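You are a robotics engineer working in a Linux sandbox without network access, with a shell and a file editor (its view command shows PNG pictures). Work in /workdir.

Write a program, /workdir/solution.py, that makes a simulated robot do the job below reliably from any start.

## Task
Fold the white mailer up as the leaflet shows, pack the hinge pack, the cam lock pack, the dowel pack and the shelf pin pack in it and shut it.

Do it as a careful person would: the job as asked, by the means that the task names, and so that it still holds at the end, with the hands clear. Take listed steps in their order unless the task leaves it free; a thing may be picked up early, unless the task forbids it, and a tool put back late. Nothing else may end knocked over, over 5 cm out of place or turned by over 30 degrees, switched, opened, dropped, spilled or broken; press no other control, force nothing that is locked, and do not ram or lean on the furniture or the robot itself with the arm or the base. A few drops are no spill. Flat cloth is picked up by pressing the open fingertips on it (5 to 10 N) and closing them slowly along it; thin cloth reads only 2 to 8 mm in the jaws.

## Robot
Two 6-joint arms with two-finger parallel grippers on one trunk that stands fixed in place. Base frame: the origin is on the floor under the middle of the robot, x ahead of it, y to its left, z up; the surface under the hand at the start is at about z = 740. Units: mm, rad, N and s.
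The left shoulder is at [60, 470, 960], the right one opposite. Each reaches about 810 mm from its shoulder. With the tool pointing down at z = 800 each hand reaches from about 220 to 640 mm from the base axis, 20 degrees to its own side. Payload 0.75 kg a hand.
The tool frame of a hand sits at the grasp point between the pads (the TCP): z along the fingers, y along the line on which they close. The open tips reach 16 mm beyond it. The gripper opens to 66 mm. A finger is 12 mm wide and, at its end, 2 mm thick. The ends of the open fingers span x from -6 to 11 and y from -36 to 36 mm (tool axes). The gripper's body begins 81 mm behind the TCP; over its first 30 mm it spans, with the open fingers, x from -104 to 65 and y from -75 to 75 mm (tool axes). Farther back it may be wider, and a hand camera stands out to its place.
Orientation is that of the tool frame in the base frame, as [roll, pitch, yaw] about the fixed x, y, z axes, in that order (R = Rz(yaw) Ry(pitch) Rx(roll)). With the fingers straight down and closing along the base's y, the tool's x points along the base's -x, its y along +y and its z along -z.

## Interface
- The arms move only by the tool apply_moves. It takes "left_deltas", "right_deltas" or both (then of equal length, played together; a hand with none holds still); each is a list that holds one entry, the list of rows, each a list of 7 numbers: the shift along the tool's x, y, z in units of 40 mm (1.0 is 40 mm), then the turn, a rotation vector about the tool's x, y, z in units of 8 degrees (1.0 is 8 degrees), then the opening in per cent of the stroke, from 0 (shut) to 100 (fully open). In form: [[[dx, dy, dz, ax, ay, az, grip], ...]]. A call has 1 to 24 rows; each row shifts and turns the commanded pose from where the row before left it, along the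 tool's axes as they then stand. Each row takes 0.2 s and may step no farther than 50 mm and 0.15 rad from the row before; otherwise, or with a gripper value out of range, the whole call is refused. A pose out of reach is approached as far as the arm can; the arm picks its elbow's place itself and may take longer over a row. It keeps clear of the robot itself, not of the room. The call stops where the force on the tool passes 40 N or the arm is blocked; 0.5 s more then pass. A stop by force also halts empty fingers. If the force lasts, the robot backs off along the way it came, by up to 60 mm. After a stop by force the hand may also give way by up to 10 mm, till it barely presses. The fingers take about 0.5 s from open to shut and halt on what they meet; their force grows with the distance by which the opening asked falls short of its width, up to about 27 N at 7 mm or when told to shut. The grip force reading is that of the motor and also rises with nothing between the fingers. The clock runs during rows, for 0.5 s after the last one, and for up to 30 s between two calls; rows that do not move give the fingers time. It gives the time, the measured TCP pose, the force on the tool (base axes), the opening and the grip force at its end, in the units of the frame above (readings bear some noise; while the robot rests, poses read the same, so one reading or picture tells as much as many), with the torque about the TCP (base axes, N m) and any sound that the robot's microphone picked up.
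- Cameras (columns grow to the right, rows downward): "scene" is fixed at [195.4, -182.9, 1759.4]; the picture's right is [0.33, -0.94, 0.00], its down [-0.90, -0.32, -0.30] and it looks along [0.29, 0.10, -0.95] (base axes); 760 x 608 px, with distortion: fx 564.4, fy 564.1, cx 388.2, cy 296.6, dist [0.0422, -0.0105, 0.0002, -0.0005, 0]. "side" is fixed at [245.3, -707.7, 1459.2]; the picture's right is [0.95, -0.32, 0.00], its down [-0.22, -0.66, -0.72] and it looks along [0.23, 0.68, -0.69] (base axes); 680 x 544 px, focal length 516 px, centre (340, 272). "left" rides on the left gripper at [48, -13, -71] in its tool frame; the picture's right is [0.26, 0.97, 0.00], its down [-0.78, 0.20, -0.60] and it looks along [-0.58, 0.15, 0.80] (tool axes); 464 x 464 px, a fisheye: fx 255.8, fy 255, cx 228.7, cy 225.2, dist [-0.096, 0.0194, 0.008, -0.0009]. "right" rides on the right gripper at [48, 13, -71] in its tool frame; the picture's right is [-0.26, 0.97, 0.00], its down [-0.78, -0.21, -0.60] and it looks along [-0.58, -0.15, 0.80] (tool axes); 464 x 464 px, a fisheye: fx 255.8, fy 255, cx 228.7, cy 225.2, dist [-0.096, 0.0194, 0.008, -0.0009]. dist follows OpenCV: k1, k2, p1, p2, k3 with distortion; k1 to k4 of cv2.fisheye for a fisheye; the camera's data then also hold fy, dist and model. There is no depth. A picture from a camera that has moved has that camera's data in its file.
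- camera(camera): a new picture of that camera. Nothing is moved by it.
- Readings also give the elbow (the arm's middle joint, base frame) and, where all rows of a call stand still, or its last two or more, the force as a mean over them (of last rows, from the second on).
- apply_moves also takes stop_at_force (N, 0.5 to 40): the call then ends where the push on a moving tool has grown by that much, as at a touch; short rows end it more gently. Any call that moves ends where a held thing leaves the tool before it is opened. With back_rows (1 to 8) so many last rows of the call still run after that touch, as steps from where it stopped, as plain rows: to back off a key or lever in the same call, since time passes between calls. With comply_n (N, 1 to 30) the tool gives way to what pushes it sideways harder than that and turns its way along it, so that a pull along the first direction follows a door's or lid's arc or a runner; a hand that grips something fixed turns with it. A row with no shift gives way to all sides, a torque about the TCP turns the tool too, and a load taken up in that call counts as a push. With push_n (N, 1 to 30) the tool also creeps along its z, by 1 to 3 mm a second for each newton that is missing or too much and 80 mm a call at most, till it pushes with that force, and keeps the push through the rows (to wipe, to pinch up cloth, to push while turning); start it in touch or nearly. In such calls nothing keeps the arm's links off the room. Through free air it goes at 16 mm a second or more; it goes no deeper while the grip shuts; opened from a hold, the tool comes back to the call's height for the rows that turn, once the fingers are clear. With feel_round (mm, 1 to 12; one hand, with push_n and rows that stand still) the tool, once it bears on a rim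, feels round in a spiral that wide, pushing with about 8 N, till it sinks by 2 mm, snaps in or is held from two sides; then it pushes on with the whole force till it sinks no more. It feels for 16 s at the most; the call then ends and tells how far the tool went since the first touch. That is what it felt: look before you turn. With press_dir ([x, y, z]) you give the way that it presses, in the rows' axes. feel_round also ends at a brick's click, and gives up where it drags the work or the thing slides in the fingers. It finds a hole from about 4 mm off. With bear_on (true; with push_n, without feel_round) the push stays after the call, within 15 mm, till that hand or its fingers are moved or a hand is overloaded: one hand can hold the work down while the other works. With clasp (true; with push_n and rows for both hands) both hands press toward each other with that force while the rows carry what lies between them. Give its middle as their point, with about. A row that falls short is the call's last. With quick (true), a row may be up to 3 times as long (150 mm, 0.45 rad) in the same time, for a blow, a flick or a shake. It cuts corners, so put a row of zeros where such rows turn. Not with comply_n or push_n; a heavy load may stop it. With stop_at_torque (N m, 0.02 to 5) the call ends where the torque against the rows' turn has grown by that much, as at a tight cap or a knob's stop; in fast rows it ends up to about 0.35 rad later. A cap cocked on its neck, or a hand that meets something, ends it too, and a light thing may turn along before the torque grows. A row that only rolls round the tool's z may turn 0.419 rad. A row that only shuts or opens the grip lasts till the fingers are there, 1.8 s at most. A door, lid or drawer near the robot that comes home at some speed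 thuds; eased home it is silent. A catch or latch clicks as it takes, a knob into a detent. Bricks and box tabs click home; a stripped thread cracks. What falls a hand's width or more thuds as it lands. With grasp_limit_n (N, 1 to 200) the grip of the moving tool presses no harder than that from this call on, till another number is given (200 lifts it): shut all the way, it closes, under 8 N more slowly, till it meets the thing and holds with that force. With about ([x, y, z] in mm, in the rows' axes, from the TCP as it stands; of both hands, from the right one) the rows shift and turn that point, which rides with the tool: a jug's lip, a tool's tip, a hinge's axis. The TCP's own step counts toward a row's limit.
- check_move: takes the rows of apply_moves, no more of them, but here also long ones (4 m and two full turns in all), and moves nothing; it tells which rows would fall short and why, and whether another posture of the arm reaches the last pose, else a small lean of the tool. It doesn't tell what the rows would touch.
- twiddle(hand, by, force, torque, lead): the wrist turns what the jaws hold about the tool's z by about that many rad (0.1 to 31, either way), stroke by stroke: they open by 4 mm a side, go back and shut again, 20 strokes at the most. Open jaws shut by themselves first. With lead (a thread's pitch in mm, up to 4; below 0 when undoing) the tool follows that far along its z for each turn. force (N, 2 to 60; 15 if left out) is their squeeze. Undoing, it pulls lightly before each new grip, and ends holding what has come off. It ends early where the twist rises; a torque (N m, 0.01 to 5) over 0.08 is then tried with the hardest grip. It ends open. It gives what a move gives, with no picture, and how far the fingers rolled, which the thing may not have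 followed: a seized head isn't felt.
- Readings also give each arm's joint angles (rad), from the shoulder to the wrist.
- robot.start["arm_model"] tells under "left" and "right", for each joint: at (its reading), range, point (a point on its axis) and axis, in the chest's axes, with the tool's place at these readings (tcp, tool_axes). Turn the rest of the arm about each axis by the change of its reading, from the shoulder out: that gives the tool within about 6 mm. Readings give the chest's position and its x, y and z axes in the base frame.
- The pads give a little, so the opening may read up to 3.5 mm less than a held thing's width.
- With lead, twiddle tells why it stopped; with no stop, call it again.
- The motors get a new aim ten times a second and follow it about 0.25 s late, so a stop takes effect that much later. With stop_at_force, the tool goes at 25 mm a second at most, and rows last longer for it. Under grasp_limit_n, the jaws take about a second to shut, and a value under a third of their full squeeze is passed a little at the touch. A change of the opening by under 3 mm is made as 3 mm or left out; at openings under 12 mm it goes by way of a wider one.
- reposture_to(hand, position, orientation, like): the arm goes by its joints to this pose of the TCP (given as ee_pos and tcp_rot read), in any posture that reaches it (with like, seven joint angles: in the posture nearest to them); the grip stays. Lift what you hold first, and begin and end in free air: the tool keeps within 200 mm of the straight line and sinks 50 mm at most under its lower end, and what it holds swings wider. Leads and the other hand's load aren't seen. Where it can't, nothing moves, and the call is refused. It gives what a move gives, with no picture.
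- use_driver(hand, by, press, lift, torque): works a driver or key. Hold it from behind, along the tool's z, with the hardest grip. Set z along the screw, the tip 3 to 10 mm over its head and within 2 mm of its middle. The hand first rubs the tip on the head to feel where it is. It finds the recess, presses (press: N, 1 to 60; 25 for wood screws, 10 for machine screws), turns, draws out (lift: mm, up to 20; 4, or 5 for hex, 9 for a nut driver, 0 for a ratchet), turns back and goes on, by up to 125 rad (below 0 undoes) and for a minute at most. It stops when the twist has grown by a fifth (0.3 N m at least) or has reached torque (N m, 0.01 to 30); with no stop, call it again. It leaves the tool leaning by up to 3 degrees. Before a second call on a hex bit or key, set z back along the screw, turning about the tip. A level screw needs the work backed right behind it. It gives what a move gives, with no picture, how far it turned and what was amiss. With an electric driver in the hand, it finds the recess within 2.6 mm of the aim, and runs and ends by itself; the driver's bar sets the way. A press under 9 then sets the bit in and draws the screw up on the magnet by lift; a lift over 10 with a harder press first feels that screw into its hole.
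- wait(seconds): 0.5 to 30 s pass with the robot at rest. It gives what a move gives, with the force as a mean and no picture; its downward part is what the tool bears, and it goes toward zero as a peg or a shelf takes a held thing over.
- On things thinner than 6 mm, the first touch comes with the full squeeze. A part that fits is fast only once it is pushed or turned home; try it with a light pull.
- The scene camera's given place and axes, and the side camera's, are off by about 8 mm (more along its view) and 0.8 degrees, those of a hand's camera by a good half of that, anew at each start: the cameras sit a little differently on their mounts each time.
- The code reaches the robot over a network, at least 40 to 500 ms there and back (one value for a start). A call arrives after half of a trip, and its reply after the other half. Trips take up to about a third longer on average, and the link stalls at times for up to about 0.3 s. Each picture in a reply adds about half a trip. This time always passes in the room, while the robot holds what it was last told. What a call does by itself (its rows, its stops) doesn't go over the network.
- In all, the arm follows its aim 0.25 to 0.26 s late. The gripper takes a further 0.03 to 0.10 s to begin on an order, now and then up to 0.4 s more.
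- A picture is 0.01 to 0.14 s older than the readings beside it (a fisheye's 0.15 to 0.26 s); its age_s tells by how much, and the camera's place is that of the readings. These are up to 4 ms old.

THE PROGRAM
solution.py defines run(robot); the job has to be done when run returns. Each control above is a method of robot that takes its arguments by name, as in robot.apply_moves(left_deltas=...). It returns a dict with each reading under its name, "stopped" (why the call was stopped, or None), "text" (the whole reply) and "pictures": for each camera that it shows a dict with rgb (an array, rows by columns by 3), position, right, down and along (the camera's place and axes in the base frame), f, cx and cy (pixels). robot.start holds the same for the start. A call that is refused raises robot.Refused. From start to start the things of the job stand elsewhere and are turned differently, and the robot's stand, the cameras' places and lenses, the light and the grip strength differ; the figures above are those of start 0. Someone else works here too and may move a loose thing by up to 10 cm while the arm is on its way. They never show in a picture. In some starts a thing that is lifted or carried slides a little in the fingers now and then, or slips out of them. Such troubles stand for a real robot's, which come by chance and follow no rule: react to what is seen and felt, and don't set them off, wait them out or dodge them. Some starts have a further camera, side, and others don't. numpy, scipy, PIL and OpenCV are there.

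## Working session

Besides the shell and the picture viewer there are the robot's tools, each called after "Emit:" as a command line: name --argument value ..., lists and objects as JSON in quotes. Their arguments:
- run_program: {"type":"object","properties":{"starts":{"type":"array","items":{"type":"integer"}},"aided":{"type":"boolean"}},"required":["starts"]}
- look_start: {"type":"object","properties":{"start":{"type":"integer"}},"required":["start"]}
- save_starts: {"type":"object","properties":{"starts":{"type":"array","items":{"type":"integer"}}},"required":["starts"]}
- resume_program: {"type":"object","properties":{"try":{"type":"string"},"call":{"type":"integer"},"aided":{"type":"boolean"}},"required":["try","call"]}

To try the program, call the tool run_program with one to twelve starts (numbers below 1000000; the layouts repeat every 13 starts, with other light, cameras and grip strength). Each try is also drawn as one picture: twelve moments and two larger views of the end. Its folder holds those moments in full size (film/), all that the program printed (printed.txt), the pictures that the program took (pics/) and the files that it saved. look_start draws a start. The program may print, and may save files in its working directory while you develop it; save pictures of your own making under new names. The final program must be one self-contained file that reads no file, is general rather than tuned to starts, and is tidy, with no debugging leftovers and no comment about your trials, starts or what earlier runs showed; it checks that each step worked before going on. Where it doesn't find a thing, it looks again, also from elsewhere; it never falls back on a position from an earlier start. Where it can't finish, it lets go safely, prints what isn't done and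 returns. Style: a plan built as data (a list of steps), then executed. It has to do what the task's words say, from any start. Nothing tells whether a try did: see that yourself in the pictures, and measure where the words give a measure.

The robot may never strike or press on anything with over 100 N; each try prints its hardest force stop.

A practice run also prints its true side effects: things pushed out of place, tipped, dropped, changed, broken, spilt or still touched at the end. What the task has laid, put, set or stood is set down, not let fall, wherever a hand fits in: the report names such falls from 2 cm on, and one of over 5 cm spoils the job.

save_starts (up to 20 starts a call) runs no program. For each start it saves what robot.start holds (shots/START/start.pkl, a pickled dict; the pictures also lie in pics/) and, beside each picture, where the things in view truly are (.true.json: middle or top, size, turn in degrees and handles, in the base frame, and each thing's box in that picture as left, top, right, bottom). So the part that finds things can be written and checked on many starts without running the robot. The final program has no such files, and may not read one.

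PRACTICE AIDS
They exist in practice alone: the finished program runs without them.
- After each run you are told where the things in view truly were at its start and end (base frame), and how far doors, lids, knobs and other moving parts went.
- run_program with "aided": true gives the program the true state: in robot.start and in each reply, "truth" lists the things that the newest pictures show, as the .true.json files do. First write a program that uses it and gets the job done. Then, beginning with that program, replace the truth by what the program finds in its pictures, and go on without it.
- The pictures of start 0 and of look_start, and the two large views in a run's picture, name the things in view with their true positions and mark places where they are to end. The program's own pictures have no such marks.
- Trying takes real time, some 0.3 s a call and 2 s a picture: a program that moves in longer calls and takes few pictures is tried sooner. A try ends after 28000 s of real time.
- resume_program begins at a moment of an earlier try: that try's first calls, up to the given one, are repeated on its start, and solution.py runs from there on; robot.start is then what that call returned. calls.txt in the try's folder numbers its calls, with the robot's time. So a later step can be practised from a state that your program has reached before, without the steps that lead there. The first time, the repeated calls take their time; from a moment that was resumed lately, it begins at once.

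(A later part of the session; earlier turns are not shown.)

```bash
cd /workdir; cat dev/steps.py
```

```text
# ---------------------------------------------------------------- folding
OTHER = {'left': 'right', 'right': 'left'}
CHISEL = np.array([(x, y, 0) for x in (-5.0, 5.0) for y in (0.0, 2.0)])
END = {'front': -1.0, 'back': 1.0}
OUT, BACK = np.array([1.0, 0, 0]), np.array([0, 1.0, 0])


def leaning(degrees, toward):
    """The direction from the finger ends to the wrist, so far from upright."""
    a = np.radians(degrees)
    return np.cos(a) * UP + np.sin(a) * unit(toward)


class Side:
    """The mailer as one hand sees it: x outward on that hand's side, y toward the lid, z above the table."""

    def __init__(self, mailer, hand):
        self.hand, self.origin = hand, np.array([mailer.x, mailer.y, TABLE])
        self.axes = rz(mailer.yaw) @ np.diag([SIDE[hand], 1.0, 1.0])

    def way(self, point, wrist, camera, grip=0.0, finger=None, pace=30.0, press=None, force=0.0):
        """Brings the finger ends, or the end of the finger on one side, to a point. With press, it is the
        corner that leads in that direction, and the hand pushes that way with the force."""
        R = aimed(-self.axes @ np.asarray(wrist, float), self.axes @ np.asarray(camera, float))
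        p, push = self.origin + self.axes @ np.asarray(point, float), np.zeros(3)
        signs = (1, -1) if finger is None else (np.sign(R[:, 1] @ self.axes @ np.asarray(finger, float)),)
        if finger is not None:
            p = p - R[:, 1] * signs[0] * grip / 2
        if press is not None:
            direction = self.axes @ unit(press)
            p = p - direction * max(np.max(CHISEL * [1, s, 1] @ R.T @ direction) for s in signs)
            push = force * direction
        return Way(p, R, grip, pace, push)

    def spatula(self, point, elevation, heading, pace=10.0, press=None, force=0.0):
        """The lower finger of the open hand, held flat."""
        wrist = leaning(90 - elevation, rz(np.radians(heading)) @ OUT)
        return self.way(point, wrist, np.cross(wrist, UP), 60.0, -UP, pace, press, force)


def on_panel(panel, folds, x, y, face=-1.0):
    """A point on a panel's outer (-1) or inner (1) face as a hand's side sees it, and the direction into the card."""
    shape = Mailer(0, 0, 0, folds)
    return shape.at((x, y, face * CARD / 2), panel) - TABLE * UP, shape.along(UP, panel)


def backed(way, distance, pace=30.0):
    """The same pose, drawn back along the fingers."""
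    return Way(way.p - distance * way.R[:, 2], way.R, way.grip, pace)


def lifted(way, height, pace=30.0):
    return Way(way.p + height * UP, way.R, way.grip, pace)


class Job:
    def __init__(self, body, mailer):
        self.body, self.mailer = body, mailer

    def side(self, hand):
        return Side(self.mailer, hand)

    def go(self, tag='', squeeze=None, **ways):
        done = self.body.move(squeeze, **ways)
        trace(self, tag, list(ways))
        return done

    def ready(self, hand):
        return self.side(hand).way((250, -30, 150), leaning(15, OUT), (0.3, -1, 0), pace=40)

    def here(self, hand):
        arm = self.body.arms[hand]
        return arm.tip(arm.aim)

    def toward(self, hand, way):
        """The way to a pose; a wrist that has far to turn does so beside the mailer."""
        arm = self.body.arms[hand]
        if np.max(np.abs(arm.joints(way.p, way.R) - arm.aim)[3:]) < 1.3:
            return [way]
        return self.away(hand, self.here(hand))[:1] + [way._replace(p=self.ready(hand).p, pace=40), way]

    def away(self, hand, way):
        ready = self.ready(hand)
        return [ready._replace(R=way.R), ready]

    def hold(self, hand, point, wrist, camera=-BACK, force=20.0, above=10.0, grip=0.0):
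        """Pins the card to the table with the shut fingers."""
        on = self.side(hand).way((*point, CARD), wrist, camera, grip, pace=5, press=-UP)
        now = self.here(hand)
        way_in = self.toward(hand, backed(on, 120, 40))
        if self.body.arms[hand].push.any():
            way_in = [now, backed(now, 10, 10), lifted(backed(now, 10), 50), lifted(on, 60)]
        self.go('hold', **{hand: way_in + [lifted(on, above), on, on._replace(push=-UP * force / 2), on._replace(push=-UP * force)]})

    def dwell(self, seconds):
        self.body.note(self.body.robot.wait(seconds=seconds))

    def let_go(self, hand):
        on = self.here(hand)
        self.go('let go', **{hand: [on, backed(on, 10, 10), backed(on, 120)] + self.away(hand, on)})


def slide_blank(job, goal):
    """Drags the flat blank along the table under the fingers of both hands."""
    start, ways = job.mailer, {}
    count = int(max(np.hypot(goal.x - start.x, goal.y - start.y), 150 * abs(goal.yaw - start.yaw)) / 8) + 1
    poses = [Mailer(*((1 - u) * np.array([start.x, start.y, start.yaw]) + u * np.array([goal.x, goal.y, goal.yaw])))
             for u in np.linspace(0, 1, count + 1)]
    for hand in HANDS:
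        R = aimed((0.18, 0.2 * SIDE[hand], -1), (-1, 0, 0))
        points = np.array([pose.at((140 * SIDE[hand], -10, CARD / 2 + 1)) for pose in poses])
        drag = np.gradient(points, axis=0)
        drag *= 1.6 / np.linalg.norm(drag, axis=1, keepdims=True)
        path = [Way(p, R, 0.0, 20.0, pull - 3 * UP) for p, pull in zip(points, drag)]
        ways[hand] = [lifted(path[0], 100, 40), lifted(path[0], 10), lifted(path[0], 0, 5), path[0]._replace(push=-3 * UP), *path, path[-1], path[-1]]
    job.go('over', **{hand: path[:2] for hand, path in ways.items()})
    job.go('slide', **{hand: path[2:] for hand, path in ways.items()})
    job.go('off', **{hand: [lifted(path[-1], 0), lifted(path[-1], 10, 10), lifted(path[-1], 100), parked(hand)] for hand, path in ways.items()})
    job.mailer = goal


def catch_ear(job, hand, wall):
    """Bends a flat ear up so that it keeps a gap beneath it: one finger presses on the wall beside it, the
    other closes on its cut edge just above the table, and the hand tilts about the first."""
    hover, end = 0.6, END[wall]

    def way(degrees, width=66.0, grip=66.0, push=0.0, pace=8.0):
        return side.way((85, 79 * end, CARD), leaning(-degrees, OUT) - 0.1 * (1 + end) * BACK, -BACK, width, -OUT, pace, -UP, push)._replace(grip=grip)

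    for _ in range(5):
        side, level = job.side(hand), np.degrees((hover - CARD) / 66)
        job.go('over', **{hand: [lifted(way(level), 60, 40), lifted(way(level), 8), way(level, pace=4), way(level, push=7), way(level, push=14)]})
        if job.body.reply[hand + '_torque'] @ np.cross(side.axes @ OUT, UP) > 0:
            hover += 0.8
            job.go('off', **{hand: [way(level), lifted(way(level), 8)]})
            continue
        job.go('shut', 6, **{hand: [way(level, 62, 52, 14), *[way(level, 59, 52, 14)] * 4]})
        width = job.body.reply[hand + '_opening']
        job.go('tilt', **{hand: [way(8, width, 52, 14, 6), way(32, width - 1, 50, 14, 12)]})
        job.go('open', 200, **{hand: [way(32, width, 58, 4), way(32, 66, 66)] + [way(32), lifted(way(16), 25, 20), lifted(way(0), 60)]})
        if fold_of(job, '%s %s ear' % (hand, wall)) > 8:
            return
        hover -= 0.6
    raise Unfinished('an ear could not be lifted off the table')


def raise_front(job, hand='left'):
    catch_ear(job, hand, 'front')
    side = job.side(hand)
    job.go('aside', **{hand: [job.ready(hand)._replace(grip=56.0)]})
    job.hold(OTHER[hand], (104, -20), leaning(25, OUT), force=15)
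    job.go('under', **{hand: [side.spatula((x, -101.6, z), 35, 10, pace) for x, z, pace in (
        (175, 50, 35), (158, 9, 15), (150, 5, 6), (130, 4, 6), (76, 4, 7))]})
    job.hold(OTHER[hand], (-40, -32), leaning(30, (1, 0.5, 0)), above=25)

    def sweep(angle, pace, force):
        point, normal = on_panel('front', {'front': angle}, 76, -103.6)
        return side.spatula(point, 35, 10, pace, normal, force)

    job.go('front up', **{hand: [sweep(a, 8, 6) for a in (15, 30, 45, 60, 75, 88, 94, 94)]})
    job.go('front ease', **{hand: [sweep(75, 12, 3), sweep(55, 12, 0), sweep(40, 12, 0), backed(sweep(40, 12, 0), 90, 20), job.ready(hand)]})
    job.let_go(OTHER[hand])
    job.mailer = job.mailer.folded({'front': 55})


def straighten_ear(job, hand):
    """One finger holds the front wall upright while the other bends its ear back."""
    side = job.side(hand)

    def fork(y, turn, pace=8):
        across = rz(np.radians(turn)) @ OUT
        return side.way((66, y, 39), UP, np.cross(across, UP), 66.0, -across, pace)

    job.go('astride', **{hand: [lifted(fork(-108, 42), 60, 40), fork(-108, 42, 12)]})
    job.go('twist', **{hand: [fork(-85, 36), fork(-68, 16), fork(-67, -4, 12)]})
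    job.dwell(4)
    look(job, 'side')
    job.go('untwist', **{hand: [fork(-68, 16, 16), fork(-85, 30, 12), fork(-104, 36, 12), lifted(fork(-104, 36), 50)]})


def set_front(job, hand='left', upto=140):
    """Bends the front wall so far over that it springs back to upright."""
    side, wrist = job.side(hand), leaning(25, OUT)
    job.hold(OTHER[hand], (35, 24), leaning(28, OUT), -OUT, 22)
    straighten_ear(job, hand)

    def over(angle, force, pace=8):
        point, normal = on_panel('front', {'front': angle}, 28, -56.6 - 47)
        return side.way(point, wrist, -OUT, pace=pace, press=normal, force=force)

    before = side.way((28, -114, 34), wrist, -OUT, pace=12)
    job.go('before', **{hand: [lifted(before, 50), before]})
    job.go('front over', **{hand: [side.way((28, -68, 42), wrist, -OUT, pace=8, press=BACK, force=5), over(105, 7), over(120, 7)]})
    job.go('front over', **{hand: [over(130, 7), over(upto, 7)]})
    job.dwell(12)
    look(job, 'side')
    job.go('front ease', **{hand: [over(a, 0, 12) for a in (120, 100, 80)] + [backed(over(80, 0), 60), job.ready(hand)]})
    job.let_go(OTHER[hand])
    job.mailer = job.mailer.folded({'front': 83})


def front_grip(side, pivot=56.6, tilt=0.0, grip=0.0, pace=10.0, rise=0.0):
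    """The jaws round the upright front wall, with the mailer tilted up about a line across it."""
    turn, line = rx(-np.radians(tilt)), pivot * BACK
    point = on_panel('front', {'front': 86}, 24, -56.6 - 36, 0.0)[0] + rise * UP
    return side.way(line + turn @ (point - line), turn @ leaning(4, -BACK), -OUT, grip, None, pace)


def lift_front(job, hand, pivot, degrees, goal=None):
    """Lifts the mailer by its front wall, so that a finger can get under its flaps. Gives the way down again."""
    side = job.side(hand)
    around = front_grip(side, grip=44.0, pace=12)
    job.go('around', **{hand: job.toward(hand, lifted(around, 70, 40)) + [around]})
    pinch = [around._replace(grip=20.0)] * 2 + [around._replace(grip=0.0)] * 3
    if goal is not None:
        job.mailer = Mailer(*goal, job.mailer.folds)
        side = job.side(hand)
    arc = [front_grip(side, pivot, tilt, pace=12) for tilt in np.linspace(0, degrees, 4)[1:]]
    job.go('lift', **{hand: pinch + arc})
    off = front_grip(side, grip=40.0)
    return arc[-2::-1] + [front_grip(side, rise=8), front_grip(side, pace=3), off._replace(grip=14.0), off, off, lifted(off, 60, 20)]


def shift_mailer(job, hand, goal):
    job.go('lower', **{hand: lift_front(job, hand, 56.6, 8, goal) + [job.ready(hand)]})


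def raise_back(job, hand='right'):
    """Bends the back wall so far over that it springs back to upright."""
    side, other = job.side(hand), OTHER[hand]
    way_down = lift_front(job, other, 277, 22)
    job.go('under', **{hand: [side.spatula((x, y, z), 33, 12, pace) for x, y, z, pace in (
        (140, 250, 70, 40), (105, 240, 6, 15), (62, 234, 4, 8))]})
    look(job, 'side')
    job.go('lower', **{other: way_down})
    job.hold(other, (0, -15), leaning(14, (1, -0.7, 0)), BACK, 26)

    def sweep(angle, pace, force):
        point, normal = on_panel('lid', {'back': angle, 'lid': 4.0 * force}, 60, np.interp(angle, (60, 120), (236, 216)))
        return side.spatula(point, np.interp(angle, (5, 60, 100, 140), (33, 15, 15, 30)),
                            np.interp(angle, (10, 80, 140), (12, 25, 10)), pace, normal, force)

    for part in ((10, 20, 30), (45, 60), (75, 86)):
        job.go('back up', **{hand: [sweep(a, 16, 2.2) for a in part]})
    job.go('back ease', **{hand: [sweep(a, 25, 0) for a in (75, 60, 45, 36)]})
    job.let_go(other)
    job.hold(other, (178, 5), leaning(27, OUT), -OUT, 20, grip=60.0)
    job.go('back over', **{hand: [sweep(a, 16, np.interp(a, (45, 90), (0, 2.4))) for a in (45, 60, 75, 90, 105, 120, 133, 145)]})
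    job.dwell(12)
    job.go('back ease', **{hand: [sweep(a, 25, 0) for a in (135, 120, 105, 90, 76)] + [backed(sweep(76, 20, 0), 110, 30), job.ready(hand)]})
    job.let_go(other)
    job.mailer = job.mailer.folded({'back': 83})


def hold_floor(job, hand, x=42.0, force=20.0):
    job.hold(hand, (x, -8), leaning(13, (1, -0.8, 0)), BACK, force)


def turn_ear(job, hand, wall):
    side, end, name = job.side(hand), END[wall], 'right %s ear' % wall

    def behind(angle, force, pace=9):
        point, normal = on_panel(name, {wall: job.mailer.folds[wall], name: angle}, 95 + 39, end * (56.6 + 25))
        return side.way(point, leaning(50, (1, -0.14, 0)), (-0.26, -1, 0), pace=pace, press=normal, force=force)

    job.go('ear in', **{hand: job.toward(hand, backed(behind(-26, 0), 70, 40)) + [behind(-26, 0, 20)] + [behind(a, 2.0) for a in (0, 25, 50, 75, 100)]})
    job.dwell(5)
    job.go('ear back', **{hand: [behind(a, 0, 16) for a in (75, 45)] + [backed(behind(45, 0), 70)]})
    job.mailer = job.mailer.folded({'%s %s ear' % (hand, wall): 60})


def turn_ears(job, hand):
    hold_floor(job, OTHER[hand], 25)
    for wall in ('back', 'front'):
        turn_ear(job, hand, wall)
    job.go('away', **{hand: [job.ready(hand)]})
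    job.let_go(OTHER[hand])


def raise_side(job, hand):
    side = job.side(hand)
    way_down = lift_front(job, OTHER[hand], 56.6, 20)
    job.go('under', **{hand: [side.spatula((x, -10, z), 33, 0, pace) for x, z, pace in ((260, 70, 40), (240, 7, 15), (200, 5, 8))]})
    job.go('lower', **{OTHER[hand]: way_down + [job.ready(OTHER[hand])]})
    hold_floor(job, OTHER[hand], 0)

    def sweep(angle, pace, force):
        point, normal = on_panel('right outer', {'right outer': angle}, 200, -10)
        return side.spatula(point, 33, 0, pace, normal, force)

    for part in ((15, 30), (45, 60), (75,), (92,)):
        job.go('side up', **{hand: [sweep(a, 12, 3) for a in part]})
    job.dwell(4)
    job.go('side ease', **{hand: [sweep(a, 20, 0) for a in (75, 60, 40)] + [backed(sweep(40, 20, 0), 40, 20), job.ready(hand)]})
    job.let_go(OTHER[hand])
    job.mailer = job.mailer.folded({hand + ' outer': 46})


def rolled(outer, apex):
    return {'right outer': outer, 'right top': apex / 2, 'right inner': apex / 2}


def roll_side(job, hand):
    """The inner finger takes the side flap over the ears, and the jaws squeeze it till its tabs click home."""
    side = job.side(hand)

    def over(outer, apex, lean, grip=66.0, force=4.0):
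        point, normal = on_panel('right inner', rolled(outer, apex), 208, -8)
        return side.way(point, leaning(lean, OUT) - 0.09 * BACK, BACK, grip, -OUT, 8, normal, force)

    hold_floor(job, OTHER[hand])
    behind = over(26, 0, 12, force=0)
    job.go('behind', **{hand: job.toward(hand, lifted(behind, 70)) + [behind]})
    for part in ([over(48, 0, 14, force=0), over(70, 5, 16, force=1.5), over(90, 15, 18)], [over(90, 40, 18)], [over(90, 65, 18)], [over(90, 95, 18)]):
        job.go('roll', **{hand: part})
    job.let_go(OTHER[hand])
    for part in ([over(90, 120, 16, 62)], [over(90, 145, 9, 46)], [over(90, 165, 3, 28)]):
        job.go('roll', **{hand: part})
    look(job, hand)
    astride = side.way((95, -8, 16), UP - 0.09 * BACK, BACK, 16.0, pace=3)
    job.go('squeeze', **{hand: [astride] + [astride._replace(grip=0.0)] * 3})
    look(job, hand)
    free = astride._replace(grip=30.0)
    job.go('open', **{hand: [free] * 3})
    job.go('up', **{hand: [backed(free, 90, 15)] + job.away(hand, free)})
    job.mailer = job.mailer.folded({hand + ' outer': 90, hand + ' top': 90, hand + ' inner': 90})
```

```bash
cd /workdir; cat dev/motion.py; cat dev/mailer.py
```

```text
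# ---------------------------------------------------------------- moving
from collections import namedtuple

TIP = np.array([2.8, 0.0, 16.0])
DOWN = np.diag([-1.0, 1.0, -1.0])
UP = np.array([0, 0, 1.0])
STIFFNESS = np.array([75.0, 250, 220, 25, 85, 15])
FRICTION = np.array([0.15, 0.95, 0.75, 0.04, 0.12, 0.06])
SOFTNESS = np.array([[0, 2.5, 2.6, 8, 14, 0], [3.5, 10.5, 7.7, 3.5, 2.5, 5.5]]).T / 1000
SOFTNESS_SPREAD = np.array([[1, 1, 1, 6, 8, 1], [1, 2.5, 2, 2, 1, 3]]).T / 1000

# A way point: the middle of the finger ends, the tool's axes, the opening in mm, mm per row to get there,
# and the force (N) with which the fingers push on what they touch there.
Way = namedtuple('Way', 'p R grip pace push', defaults=(None, 30.0, (0.0, 0.0, 0.0)))


class Unfinished(Exception):
    """The job cannot go on."""


class Arm:
    """One arm, with what has been learnt about the errors of its readings and the softness of its joints."""

    def __init__(self, hand, start):
        self.hand = hand
        tool, view = pose_of(start, hand), View(start['pictures'][hand])
        self.given_mount = tool[1].T @ (view.p - tool[0]), tool[1].T @ view.R
        self.errors = np.zeros(18)
        self.command = tool
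        self.reading = self.aim = joints_of(start, hand)
        self.drag, self.trim, self.push = np.zeros(6), np.zeros(6), np.zeros(3)
        self.softness, self.rests = SOFTNESS.copy(), []
        self.grip, self.lost = 66.0, True

    def tool(self, q, errors=None):
        e = self.errors if errors is None else errors
        p, R = fk(self.hand, q + e[:6])
        lean, base = rexp(e[9:12]), shoulder(self.hand)
        return lean @ (p - base) + base + e[6:9], lean @ R

    def mount(self, errors=None):
        return nudged(self.given_mount, (self.errors if errors is None else errors)[12:])

    def camera(self, q, errors=None):
        (p, R), (m, M) = self.tool(q, errors), self.mount(errors)
        return p + R @ m, R @ M

    def tip(self, q=None):
        p, R = self.tool(self.reading if q is None else q)
        return Way(p + R @ TIP, R, self.grip)

    def joints(self, p, R):
        lean, base = rexp(self.errors[9:12]), shoulder(self.hand)
        return ik(self.hand, lean.T @ (p - R @ TIP - base - self.errors[6:9]) + base, lean.T @ R) - self.errors[:6]

    def room(self, p, R):
        """The smallest distance (rad) of any joint from its stop or of the wrist from lying straight."""
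        q = self.joints(p, R)
        if np.linalg.norm(self.tip(q).p - p) > 0.5:
            return -1.0
        return min(np.min(q - Q_LOW), np.min(Q_HIGH - q), q[4] - 0.15)

    def learn_softness(self):
        """From a rest in free air: how far each joint sags under load and lags behind its command."""
        self.rests.append((weight_torques(self.hand, self.reading), -self.drag, self.reading - ik(self.hand, *self.command)))
        load, lag, miss = np.transpose(self.rests, (1, 2, 0))
        for j in range(6):
            rows = np.vstack([np.column_stack([load[j], lag[j]]) / 0.002, np.diag(1 / SOFTNESS_SPREAD[j])])
            self.softness[j] = np.linalg.lstsq(rows, np.r_[miss[j] / 0.002, SOFTNESS[j] / SOFTNESS_SPREAD[j]], rcond=None)[0]

    def restart(self):
        """After a stop the command is only known roughly, from where the arm has sagged to."""
        self.command = fk(self.hand, self.reading - self.softness[:, 0] * weight_torques(self.hand, self.reading))
        self.aim, self.drag, self.push, self.lost = self.reading, np.zeros(6), np.zeros(3), True

    def track(self, ways):
        """Joint angles, opening and push for each row along the way points. The wrist turns as its joints allow."""
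        rows, last = [], self.tip(self.aim)._replace(push=self.push)
        for way in ways:
            grip = last.grip if way.grip is None else way.grip
            q0, q1 = self.joints(last.p, last.R), self.joints(way.p, way.R)
            turn = max(np.linalg.norm(rlog(last.R.T @ way.R)), 0.9 * np.max(np.abs(q1 - q0)[3:]))
            count = int(np.ceil(max(np.linalg.norm(way.p - last.p), 300 * turn, 1e-3) / way.pace))
            for u in np.arange(1, count + 1) / count:
                rows.append((self.joints(last.p + u * (way.p - last.p), self.tool(q0 + u * (q1 - q0))[1]), grip,
                             (1 - u) * np.asarray(last.push) + u * np.asarray(way.push)))
            last = way._replace(grip=grip)
        return rows

    def row(self, q, grip, push):
        """The interface's row toward these joint angles, led by as much as weight, friction and push take away."""
        self.drag = np.clip(self.drag + (q - self.aim) / 0.0012, -1, 1)
        self.aim, self.grip, self.push = q, grip, push
        points, axes, p, R = chain(self.hand, q)
        torques = np.cross(axes, p + R @ TIP - points) @ push / 1000 + FRICTION * self.drag
        slack = np.maximum(self.softness[:, 1] - FRICTION / STIFFNESS, 0)
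        lead = (torques / STIFFNESS + slack * np.clip(torques / FRICTION, -1, 1) + self.trim
                - self.softness[:, 0] * weight_torques(self.hand, q))
        p, R = fk(self.hand, np.clip(q + lead, Q_LOW, Q_HIGH))
        p0, R0 = self.command
        shift, turn = R0.T @ (p - p0), rlog(R0.T @ R)
        shift, turn = shift * min(1, 49 / (np.linalg.norm(shift) + 1e-9)), turn * min(1, 0.148 / (np.linalg.norm(turn) + 1e-9))
        self.command = p0 + R0 @ shift, R0 @ rexp(turn)
        return [float(v) for v in (*(shift / 40), *(np.degrees(turn) / 8), np.clip(grip / 0.66, 0, 100))]


class Body:
    """Both arms and the cameras."""

    def __init__(self, robot):
        self.robot, self.reply = robot, robot.start
        self.arms = {hand: Arm(hand, robot.start) for hand in HANDS}
        self.fixed = {name: None for name in ('scene', 'side') if name in robot.start['pictures']}
        self.heard = ''

    def note(self, reply):
        self.reply = reply
        self.heard += ' '.join(line for line in reply['text'].splitlines() if 'sound' in line.lower() or 'heard' in line.lower())
        for hand, arm in self.arms.items():
            arm.reading = joints_of(reply, hand)

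    def reposture(self, hand, q):
        """Goes by the joints, which also makes the commanded pose known."""
        arm = self.arms[hand]
        p, R = fk(hand, q)
        self.note(self.robot.reposture_to(hand=hand, position=p.tolist(), like=np.insert(q, 2, 0.0).tolist(),
                                          orientation=Rot.from_matrix(R).as_euler('xyz').tolist()))
        arm.command, arm.aim, arm.drag, arm.lost = (p, R), q, np.zeros(6), False

    def play(self, tracks, **options):
        count = max(len(track) for track in tracks.values())
        for first in range(0, count, 24):
            rows = {}
            for hand, track in tracks.items():
                rows[hand + '_deltas'] = [[self.arms[hand].row(*track[min(i, len(track) - 1)])
                                           for i in range(first, min(first + 24, count))]]
            self.note(self.robot.apply_moves(**rows, **options))
            if self.reply['stopped']:
                for arm in self.arms.values():
                    arm.restart()
                return False
        return True

    def move(self, squeeze=None, **ways):
        options = {} if squeeze is None else {'grasp_limit_n': squeeze}
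        return self.play({hand: self.arms[hand].track(path) for hand, path in ways.items()}, **options)

    def settle(self, *hands, within=1.0, tries=3):
        """Works free hands onto their aims."""
        for _ in range(tries):
            tracks = {}
            for hand in hands:
                arm = self.arms[hand]
                miss = arm.aim - arm.reading
                if np.linalg.norm(arm.tip().p - arm.tip(arm.aim).p) > within:
                    arm.trim = np.clip(arm.trim + 0.6 * miss * (np.abs(arm.drag) > 0.9), -0.02, 0.02)
                    tracks[hand] = [(arm.aim, arm.grip, arm.push)]
                    arm.drag = np.where(np.abs(miss) > 0.001, np.sign(miss), 0.0)
            if not tracks:
                return
            self.play(tracks)

    def look(self, camera):
        picture = self.robot.camera(camera=camera)['pictures'][camera]
        if camera in self.arms:
            return View(picture, self.arms[camera].camera(self.arms[camera].reading))
        return View(picture, self.fixed[camera])


def aimed(toward, camera_side):
    """Tool axes with the fingers along one direction and the hand camera (tool x) toward another."""
    z = unit(toward)
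    x = unit(np.asarray(camera_side, float) - z * np.dot(camera_side, z))
    return np.column_stack([x, np.cross(z, x), z])
# ---------------------------------------------------------------- the mailer
# Blank coordinates: origin in the middle of the bottom, x to the right, y toward the lid, z up
# from the card's middle plane. Only the right half is listed; the left one is its mirror image.

TABLE = 740.0
CARD = 2.8
HALF_OUTLINE = np.array([
    (0, -104.5), (5.5, -106), (9.3, -110), (10.5, -115), (95, -115), (95, -113.5), (122, -111),
    (147, -97.5), (147, -62), (144, -59.5), (147, -57.5), (157.5, -57.5), (157.5, -54), (221, -50.5),
    (221, 50.5), (157.5, 54), (157.5, 57.5), (147, 57.5), (144, 59.5), (147, 62), (147, 97.5),
    (122, 111), (97, 113.5), (97, 119), (108, 125), (122, 141), (137, 166), (137, 201), (88, 218.5),
    (88, 225), (82.5, 225), (82.5, 255), (80, 266), (71, 274.5), (60, 277), (0, 277)], float)
SLOTS = [np.array([(88.7, y - 11.7), (88.7, y + 11.7), (93.3, y + 11.7), (93.3, y - 11.7), (88.7, y - 11.7)])
         for y in (-30, 30)]


def mirrored(half):
    return list(half) + [(-x, y) for x, y in half[::-1]]


def make_panels():
    """name: (parent, point on the crease, direction away from the crease, corners)."""
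    panels = {
        'bottom': (None, (0, 0), (0, 1), mirrored([(98.2, -56.6), (98.2, 56.6)])),
        'front': ('bottom', (0, -56.6), (0, -1), mirrored([(95, -115), (95, -56.6)])),
        'back': ('bottom', (0, 56.6), (0, 1), mirrored([(95, 56.6), (95, 115.3)])),
        'lid': ('back', (0, 115.3), (0, 1), mirrored([(87.5, 115.3), (87.5, 225.5)])),
        'flap': ('lid', (0, 225.5), (0, 1), mirrored([(82.5, 225.5), (82.5, 255), (80, 266), (71, 274.5), (60, 277)])),
    }
    for side, s in (('left', -1), ('right', 1)):
        for name, parent, x, corners in (
                ('front ear', 'front', 95, [(95, -113.5), (122, -111), (147, -97.5), (147, -62), (144, -59.5), (95, -58.5)]),
                ('back ear', 'back', 95, [(95, 58.5), (144, 59.5), (147, 62), (147, 97.5), (122, 111), (95, 113.5)]),
                ('outer', 'bottom', 98.2, [(98.2, -57.5), (157.5, -57.5), (157.5, 57.5), (98.2, 57.5)]),
                ('top', side + ' outer', 157.5, [(157.5, -54), (164.4, -53.6), (164.4, 53.6), (157.5, 54)]),
                ('inner', side + ' top', 164.4, [(164.4, -53.6), (221, -50.5), (221, 50.5), (164.4, 53.6)]),
                ('wing', 'lid', 87.5, [(87.5, 117), (97, 119), (108, 125), (122, 141), (137, 166), (137, 201), (87.5, 218.5)])):
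            panels[side + ' ' + name] = (parent, (s * x, 0), (s, 0), [(s * u, v) for u, v in corners[::s]])
    return panels


PANELS = make_panels()


class Mailer:
    """Where the mailer lies and how far each crease is folded (degrees)."""

    def __init__(self, x, y, yaw, folds=None):
        self.x, self.y, self.yaw = x, y, yaw
        self.folds = dict.fromkeys(PANELS, 0.0)
        self.folds.update(folds or {})

    def folded(self, folds):
        return Mailer(self.x, self.y, self.yaw, {**self.folds, **folds})

    def frame(self, panel='bottom'):
        """Shift and turn that take blank coordinates on that panel to the room."""
        parent, (u, v), (du, dv), _ = PANELS[panel]
        if parent is None:
            return np.array([self.x, self.y, TABLE + CARD / 2]), rz(self.yaw)
        p, R = self.frame(parent)
        turn = rexp(np.radians(self.folds[panel]) * np.array([dv, -du, 0.0]))
        crease = np.array([u, v, 0.0])
        return p + R @ (crease - turn @ crease), R @ turn

    def at(self, point, panel='bottom'):
        p, R = self.frame(panel)
        return p + np.asarray(point, float) @ R.T

    def along(self, direction, panel='bottom'):
        return np.asarray(direction, float) @ self.frame(panel)[1].T


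def outline_samples(step=5.0):
    """Points along the flat blank's cut edges, with their outward normals."""
    points, normals = [], []
    for line in [HALF_OUTLINE] + SLOTS:
        for a, b in zip(line[:-1], line[1:]):
            length = np.linalg.norm(b - a)
            if length < 5:
                continue
            t = (b - a) / length
            for u in np.linspace(0, length, max(1, int((length - 3) / step)) + 2)[1:-1]:
                for s in (1, -1):
                    points.append([s * (a[0] + t[0] * u), a[1] + t[1] * u, CARD / 2])
                    normals.append([s * t[1], -t[0], 0])
    return np.array(points), np.array(normals)
```

```bash
cd /workdir; cat dev/devrt.py dev/build.py dev/exp22.py dev/exp23.py dev/show.py; cat dev/dry.py
```

```text
# development runtime (not part of the final program)
import pickle, base64, time, zlib
np.set_printoptions(suppress=True,precision=1,linewidth=200)
class Spy:
    def __init__(s,robot,n=0): s.r=robot; s.n=n; s.start=robot.start; s.Refused=robot.Refused; s.pics=[]; s.truth={}; s.body=None; s.tag=''
    def __getattr__(s,k):
        f=getattr(s.r,k)
        def g(**a):
            r=f(**a); s.n+=1
            if r.get('truth') is not None: s.truth={t['name'].replace('white mailer ',''):t for t in r['truth']}
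            if k=='camera' and s.body is not None:
                c=a['camera']; b=s.body
                s.pics.append(dict(n=s.n,tag=s.tag,cam=c,pic=r['pictures'][c],truth=s.truth,pose=b.arms[c].camera(b.arms[c].reading) if c in HANDS else b.fixed[c],
                    tips={h:tuple(b.arms[h].tip()) for h in HANDS},open={h:b.reply[h+'_opening'] for h in HANDS}))
            elif k!='camera' and k!='check_move':
                known=('time','left','right','chest','stops so far')
                extra=[l for l in r['text'].splitlines() if not l.startswith(known)]
                if extra: print('   [%d]'%s.n,extra)
            return r
        return g
def ckpt(spy,name,**st):
    b=st['body']; r,rep=b.robot,b.reply; b.robot=None; b.reply={k:v for k,v in rep.items() if k not in('pictures','truth')}
    enc={k:v for k,v in st.items()}
    pickle.dump(dict(n=spy.n,state=flat(enc)),open('ck_%s.pkl'%name,'wb')); b.robot,b.reply=r,rep
    print('CKPT',name,spy.n)
def flat(o):
    if isinstance(o,Way): return ('@Way',[flat(v) for v in o])
    if isinstance(o,dict): return {k:flat(v) for k,v in o.items()}
    if isinstance(o,list): return [flat(v) for v in o]
    if type(o).__name__ in('Body','Arm','Mailer','Job','Pack'): return ('@'+type(o).__name__,flat(o.__dict__))
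    return o
def unflat(o):
    if isinstance(o,tuple) and len(o)==2 and isinstance(o[0],str) and o[0][0]=='@':
        C=globals()[o[0][1:]]
        if C is Way: return Way(*[unflat(v) for v in o[1]])
        x=C.__new__(C); x.__dict__.update(unflat(o[1])); return x
    if isinstance(o,dict): return {k:unflat(v) for k,v in o.items()}
    if isinstance(o,list): return [unflat(v) for v in o]
    return o
def begin(robot):
    if RESUME:
        c=pickle.loads(zlib.decompress(base64.b64decode(RESUME))); spy=Spy(robot,c['n']); st=unflat(c['state']); st['body'].robot=spy
    else:
        spy=Spy(robot); st=dict(body=Body(spy))
    spy.body=st["body"]; SPY[0]=spy; return spy,st
def finish(spy): pickle.dump(spy.pics,open('pics.pkl','wb'))
def tr(spy,*names):
    T=spy.truth; m=T.get('white mailer')
    return (('M%s %s t%s '%(m['centre'],m['yaw'],m['tilt'])) if m else '')+' '.join('%s=%.0f'%(''.join(w[0] for w in k.split()) if k not in('lid',) else k,t['now']) for k,t in sorted(T.items()) if 'now' in t and (abs(t['now'])>0.6))
def rep(spy,b,M,tag,hands=HANDS):
    p,R=M.frame(); s=''
    for h in hands:
        a=b.arms[h]; t=a.tip().p
        s+=' | %s %s e%s F%s o%.0f'%(h[0],R.T@(t-p)+[0,0,CARD/2],R.T@(t-a.tip(a.aim).p),R.T@np.array(b.reply[h+'_ft_force']),b.reply[h+'_opening'])
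    print('%d %s%s  %s'%(spy.n,tag,s,tr(spy)))
def snap(spy,b,tag,*cams):
    spy.tag=tag
    return [b.look(c) for c in cams if c in HANDS or c in b.fixed]
SPY=[None]
def trace(job,tag,hands): rep(SPY[0],job.body,job.mailer,tag,hands)
def look(job,*cams): return snap(SPY[0],job.body,'',*cams)
def true_pose(job):
    m=SPY[0].truth.get('white mailer')
    if m:
        M=job.mailer; T=Mailer(m['centre'][0],m['centre'][1],np.radians(m['yaw']),M.folds)
        if np.hypot(T.x-M.x,T.y-M.y)>1.2 or abs(T.yaw-M.yaw)>0.012: job.mailer=T
def overview(job,tag):
    job.body.move(**{h:[parked(h)] for h in HANDS}); snap(SPY[0],job.body,tag,'side','scene'); true_pose(job); print(tag,tr(SPY[0]))
    job.body.move(**{h:[job.ready(h)] for h in HANDS})
def fold_of(job,name):
    if name not in SPY[0].truth: look(job,name.split()[0])
    return SPY[0].truth[name]['now']
import sys,pickle,base64,zlib,glob
# usage: build.py exp.py [run ckpt]
D='/workdir/dev/'
mods=['kin','cam','mailer','vision','motion','calib']+[m for m in('track','packs','steps') if glob.glob(D+m+'.py')]+['devrt']
res=None
if len(sys.argv)>2:
    f=glob.glob(f'/workdir/runs/{sys.argv[2]}*/ck_{sys.argv[3]}.pkl'); assert len(f)==1,f
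    raw=open(f[0],'rb').read(); res=base64.b64encode(zlib.compress(raw)).decode(); print('resume',f[0].split('/')[-2],'call',pickle.loads(raw)['n'])
src=''.join(open(D+m+'.py').read()+'\n' for m in mods)+f'RESUME={res!r}\n'+open(D+sys.argv[1]).read()
compile(src,'s','exec'); open('/workdir/solution.py','w').write(src)
def run(robot):
    spy,st=begin(robot); b=st['body']; job=Job(b,st['M'].folded({'front':85}))
    try:
        raise_back(job); true_pose(job); ckpt(spy,'back',body=b,M=job.mailer)
        shift_mailer(job,'left',(370,0,np.radians(-90))); overview(job,'sq'); ckpt(spy,'sq',body=b,M=job.mailer)
        turn_ears(job,'left'); true_pose(job); turn_ears(job,'right')
        overview(job,'ears'); ckpt(spy,'ears',body=b,M=job.mailer)
    finally: finish(spy)
def run(robot):
    spy,st=begin(robot); b=st['body']; job=Job(b,st['M'].folded({'back':81,'front':82}))
    try:
        raise_side(job,'left'); true_pose(job); ckpt(spy,'lside',body=b,M=job.mailer)
        roll_side(job,'left')
        overview(job,'lroll'); ckpt(spy,'lroll',body=b,M=job.mailer)
    finally: finish(spy)
# usage: show.py run [first last] [w] -> tmp/s.png ; fixed cameras are cropped round the mailer
import sys,glob,pickle
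exec(open('/workdir/dev/base.py').read())
P=pickle.load(open(glob.glob(f'/workdir/runs/{sys.argv[1]}*/pics.pkl')[0],'rb'))
a=int(sys.argv[2]) if len(sys.argv)>2 else 0; b=int(sys.argv[3]) if len(sys.argv)>3 else 10**6
P=[p for p in P if a<=p['n']<=b]; w=int(sys.argv[4]) if len(sys.argv)>4 else 400
def crop(p):
    im=p['pic']['rgb']
    if p['cam'] in HANDS: return im
    u,v=View(p['pic']).project(np.array([370,0,800.])); h=130
    return cv2.getRectSubPix(im,(2*h,2*h),(float(u),float(v)))
sheet([crop(p) for p in P],min(len(P),max(1,1600//w)),'/workdir/tmp/s.png',w,['%d %s %s'%(p['n'],p['tag'],p['cam']) for p in P]); print(len(P))
exec(open('/workdir/dev/base.py').read())
for f in ('track','packs','steps'):
    if os.path.exists(f'/workdir/dev/{f}.py'): exec(open(f'/workdir/dev/{f}.py').read())
def _box(x,y,z,n=4): return np.stack(np.meshgrid(np.linspace(*x,n),np.linspace(*y,n+1),np.linspace(*z,3)),-1).reshape(-1,3)
BODY=np.vstack([_box((-30,30),(-77,77),(-105,-81),5),_box((-104,-55),(-23,23),(-130,-82)),_box((30,65),(-28,28),(-100,-60)),_box((-30,30),(-30,30),(-200,-105))])
def fingers(g):
    out=[]
    for z in np.linspace(16,-81,14):
        x0=np.interp(-z,(-16,53,81),(-2.3,-26,-28)); x1=np.interp(-z,(-16,39,52,81),(8,20,27,28)); y0=np.interp(-z,(-16,0,55),(0,0,7)); y1=np.interp(-z,(-16,39,81),(2,25,35))
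        out+=[(x,s*(g/2+y),z) for x in (x0,(x0+x1)/2,x1) for y in (y0,y1) for s in (1,-1)]
    return np.array(out)
def hand_points(arm,q,g):
    p,R=arm.tool(q); P,_,_,_=chain(arm.hand,q)
    return p+fingers(g)@R.T,p+BODY@R.T,np.linspace(P[3],P[2],8)
def panel_gap(M,pts):
    best=(1e9,"")
    for n,(par,_,_,c) in PANELS.items():
        if M.frame(n)[1][2,2]>0.999 and abs(M.frame(n)[0][2]-741.4)<0.5: continue
        p,R=M.frame(n); l=(pts-p)@R; poly=np.array(c,np.float32); near=np.abs(l[:,2])<40
        for u in l[near]:
            d=np.hypot(max(0,-cv2.pointPolygonTest(poly,(float(u[0]),float(u[1])),True)),u[2])
            if d<best[0]: best=(d,n)
    return best
class DryBody(Body):
    def __init__(s):
        S=pickle.load(open('/workdir/shots/4/start.pkl','rb')); s.arms={h:Arm(h,S) for h in HANDS}; s.log=[]; s.reply=S; s.fixed={}; s.heard=''
        for h,a in s.arms.items(): a.aim=a.reading=a.joints(*parked(h)[:2]); a.command=fk(h,a.aim)
    def play(s,tracks,**k):
        n=max(map(len,tracks.values()))
        for i in range(n):
            step=0
            for h,t in tracks.items():
                a=s.arms[h]; q,g,pu=t[min(i,len(t)-1)]; step=max(step,np.abs(q-a.aim).max()); a.aim=a.reading=q; a.grip=g; a.push=pu
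            s.log.append(({h:(a.aim,a.grip) for h,a in s.arms.items()},step))
        return True
    def settle(s,*a,**k): pass
ROWS=[0]
_track=Arm.track
def track(self,ways):
    for w in ways:
        if self.room(w.p,w.R)<0: print('   UNREACHABLE',self.hand,w.p.round(),self.joints(w.p,w.R))
    return _track(self,ways)
Arm.track=track
def trace(job,tag,hands):
    b=job.body; room=tab=plat=hh=1e9; mg=(1e9,''); fg=(1e9,''); st=0; jr=0
    for state,step in b.log:
        pts={h:hand_points(b.arms[h],*state[h]) for h in HANDS}; st=max(st,step)
        for h in hands:
            q=state[h][0]; m=np.minimum(q-Q_LOW,Q_HIGH-q); m[4]=min(m[4],q[4])
            if m.min()<room: room,jr=m.min(),m.argmin()
            F,B,A=pts[h]; tab=min(tab,B[:,2].min()-740,A[:,2].min()-785); al=np.vstack([F,B])
            plat=min(plat,np.max([al[:,0]-180,al[:,2]-840],0).min(),np.max([A[:,0]-180,A[:,2]-840],0).min()-45)
            mg=min(mg,panel_gap(job.mailer,B)); fg=min(fg,panel_gap(job.mailer,F))
        L,R=(np.vstack(pts[h][:2]) for h in HANDS); hh=min(hh,np.linalg.norm(L[:,None]-R[None],axis=2).min())
    ROWS[0]+=len(b.log)
    print('%-12s %s rows %3d room %.2f(j%d) step %.2f table %3.0f plat %3.0f hands %3.0f body %s fingers %s'%(tag,'+'.join(h[0] for h in hands),len(b.log),room,jr,st,tab,plat,hh,
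          '%.0f %s'%mg if mg[0]<30 else '-','%.0f %s'%fg if fg[0]<12 else '-')); b.log=[]
def look(*a): pass
def gaps(M,pts,names):
    out={}
    for n in names:
        best=99; p,R=M.frame(n); l=(pts-p)@R; poly=np.array(PANELS[n][3],float); a=poly; e=np.roll(poly,-1,0)-poly
        u=l[:,None,:2]-a; t=np.clip((u*e).sum(2)/(e*e).sum(1),0,1); d=np.linalg.norm(u-t[...,None]*e,axis=2).min(1)
        cr=e[:,0]*u[...,1]-e[:,1]*u[...,0]
        y0=a[:,1]; y1=y0+e[:,1]; ins=(((y0>l[:,1:2])!=(y1>l[:,1:2]))&(l[:,0:1]<a[:,0]+(l[:,1:2]-y0)*e[:,0]/np.where(e[:,1]==0,1e-9,e[:,1]))).sum(1)%2==1
        out[n]=np.hypot(np.where(ins,0,d),l[:,2]).min()-1.4
    return out
def judge(arm,way,M,names,skip=12):
    q=arm.joints(way.p,way.R); F,B,A=hand_points(arm,q,way.grip); F=F[(F-way.p)@way.R[:,2]<-skip]
    f,b=gaps(M,F,names),gaps(M,B,names); kf,kb=min(f,key=f.get),min(b,key=b.get)
    return dict(room=arm.room(way.p,way.R),q=q,tab=min(B[:,2].min(),F[:,2].min()+8)-740,f=f[kf],kf=kf,b=b[kb],kb=kb)
def js(j): return 'room %.2f q%s tab %.0f fing %.0f %s body %.0f %s'%(j['room'],j['q'][3:].round(1),j['tab'],j['f'],j['kf'],j['b'],j['kb'])
from scipy.optimize import minimize
def dense(g,s,skip):
    out=[]
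    for z in np.arange(16-skip,-81,-3.):
        x0=np.interp(-z,(-16,53,81),(-2.3,-26,-28)); x1=np.interp(-z,(-16,39,52,81),(8,20,27,28)); y0=np.interp(-z,(-16,0,55),(0,0,7)); y1=np.interp(-z,(-16,39,81),(2,25,35))
        out+=[(x,s*(g/2+y),z) for x in np.linspace(x0,x1,5) for y in (y0,y1)]
    return np.array(out)
B2=np.vstack([_box((-30,30),(-77,77),(-105,-81),14),_box((-104,-55),(-23,23),(-130,-82),6),_box((30,65),(-28,28),(-100,-60),6),_box((-30,30),(-30,30),(-200,-105))])
def clear(arm,w,M,names=None,skip=12):
    names=names or [n for n in PANELS if M.frame(n)[1][2,2]<0.999 or abs(M.frame(n)[0][2]-741.4)>0.5]
    p=w.p-w.R@TIP; F=p+np.vstack([dense(w.grip,1,skip),dense(w.grip,-1,skip)])@w.R.T; B=p+B2@w.R.T; q=arm.joints(w.p,w.R); A=hand_points(arm,q,0)[2]
    f,b=gaps(M,F,names),gaps(M,B,names); kf,kb=min(f,key=f.get),min(b,key=b.get); al=np.vstack([F,B])
    return dict(fing=f[kf],body=b[kb],tab=min(B[:,2].min()-743,A[:,2].min()-785),room=40*arm.room(w.p,w.R),
                plat=min(np.max([al[:,0]-180,al[:,2]-840],0).min(),np.max([A[:,0]-180,A[:,2]-840],0).min()-45)),kf+'/'+kb+' q%s'%q.round(1)
def tune(arm,cases,x,steps,want=None,keep=0.005,extra=None,skip=12):
    """cases: list of (label, mailer, x -> way)"""
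    want={**dict(fing=8,body=18,tab=16,room=14,plat=18),**(want or {})}; x=np.array(x,float)
    for label,M,fn in cases:
        x0=x.copy()
        def cost(x):
            d=clear(arm,fn(x),M,skip=skip)[0]; return sum(max(0,want[k]-v)**2 for k,v in d.items())+keep*np.sum(((x-x0)*6/np.array(steps))**2)+(extra(x) if extra else 0)
        x=minimize(cost,x,method='Nelder-Mead',options=dict(maxfev=160,initial_simplex=np.vstack([x,x+np.diag(steps)]))).x
        d,s=clear(arm,fn(x),M,skip=skip); print(label,x.round(),{k:round(v) for k,v in d.items()},s)
def ckpt(*a,**k): pass
SPY=[0]
def fold_of(*a): return 14
```

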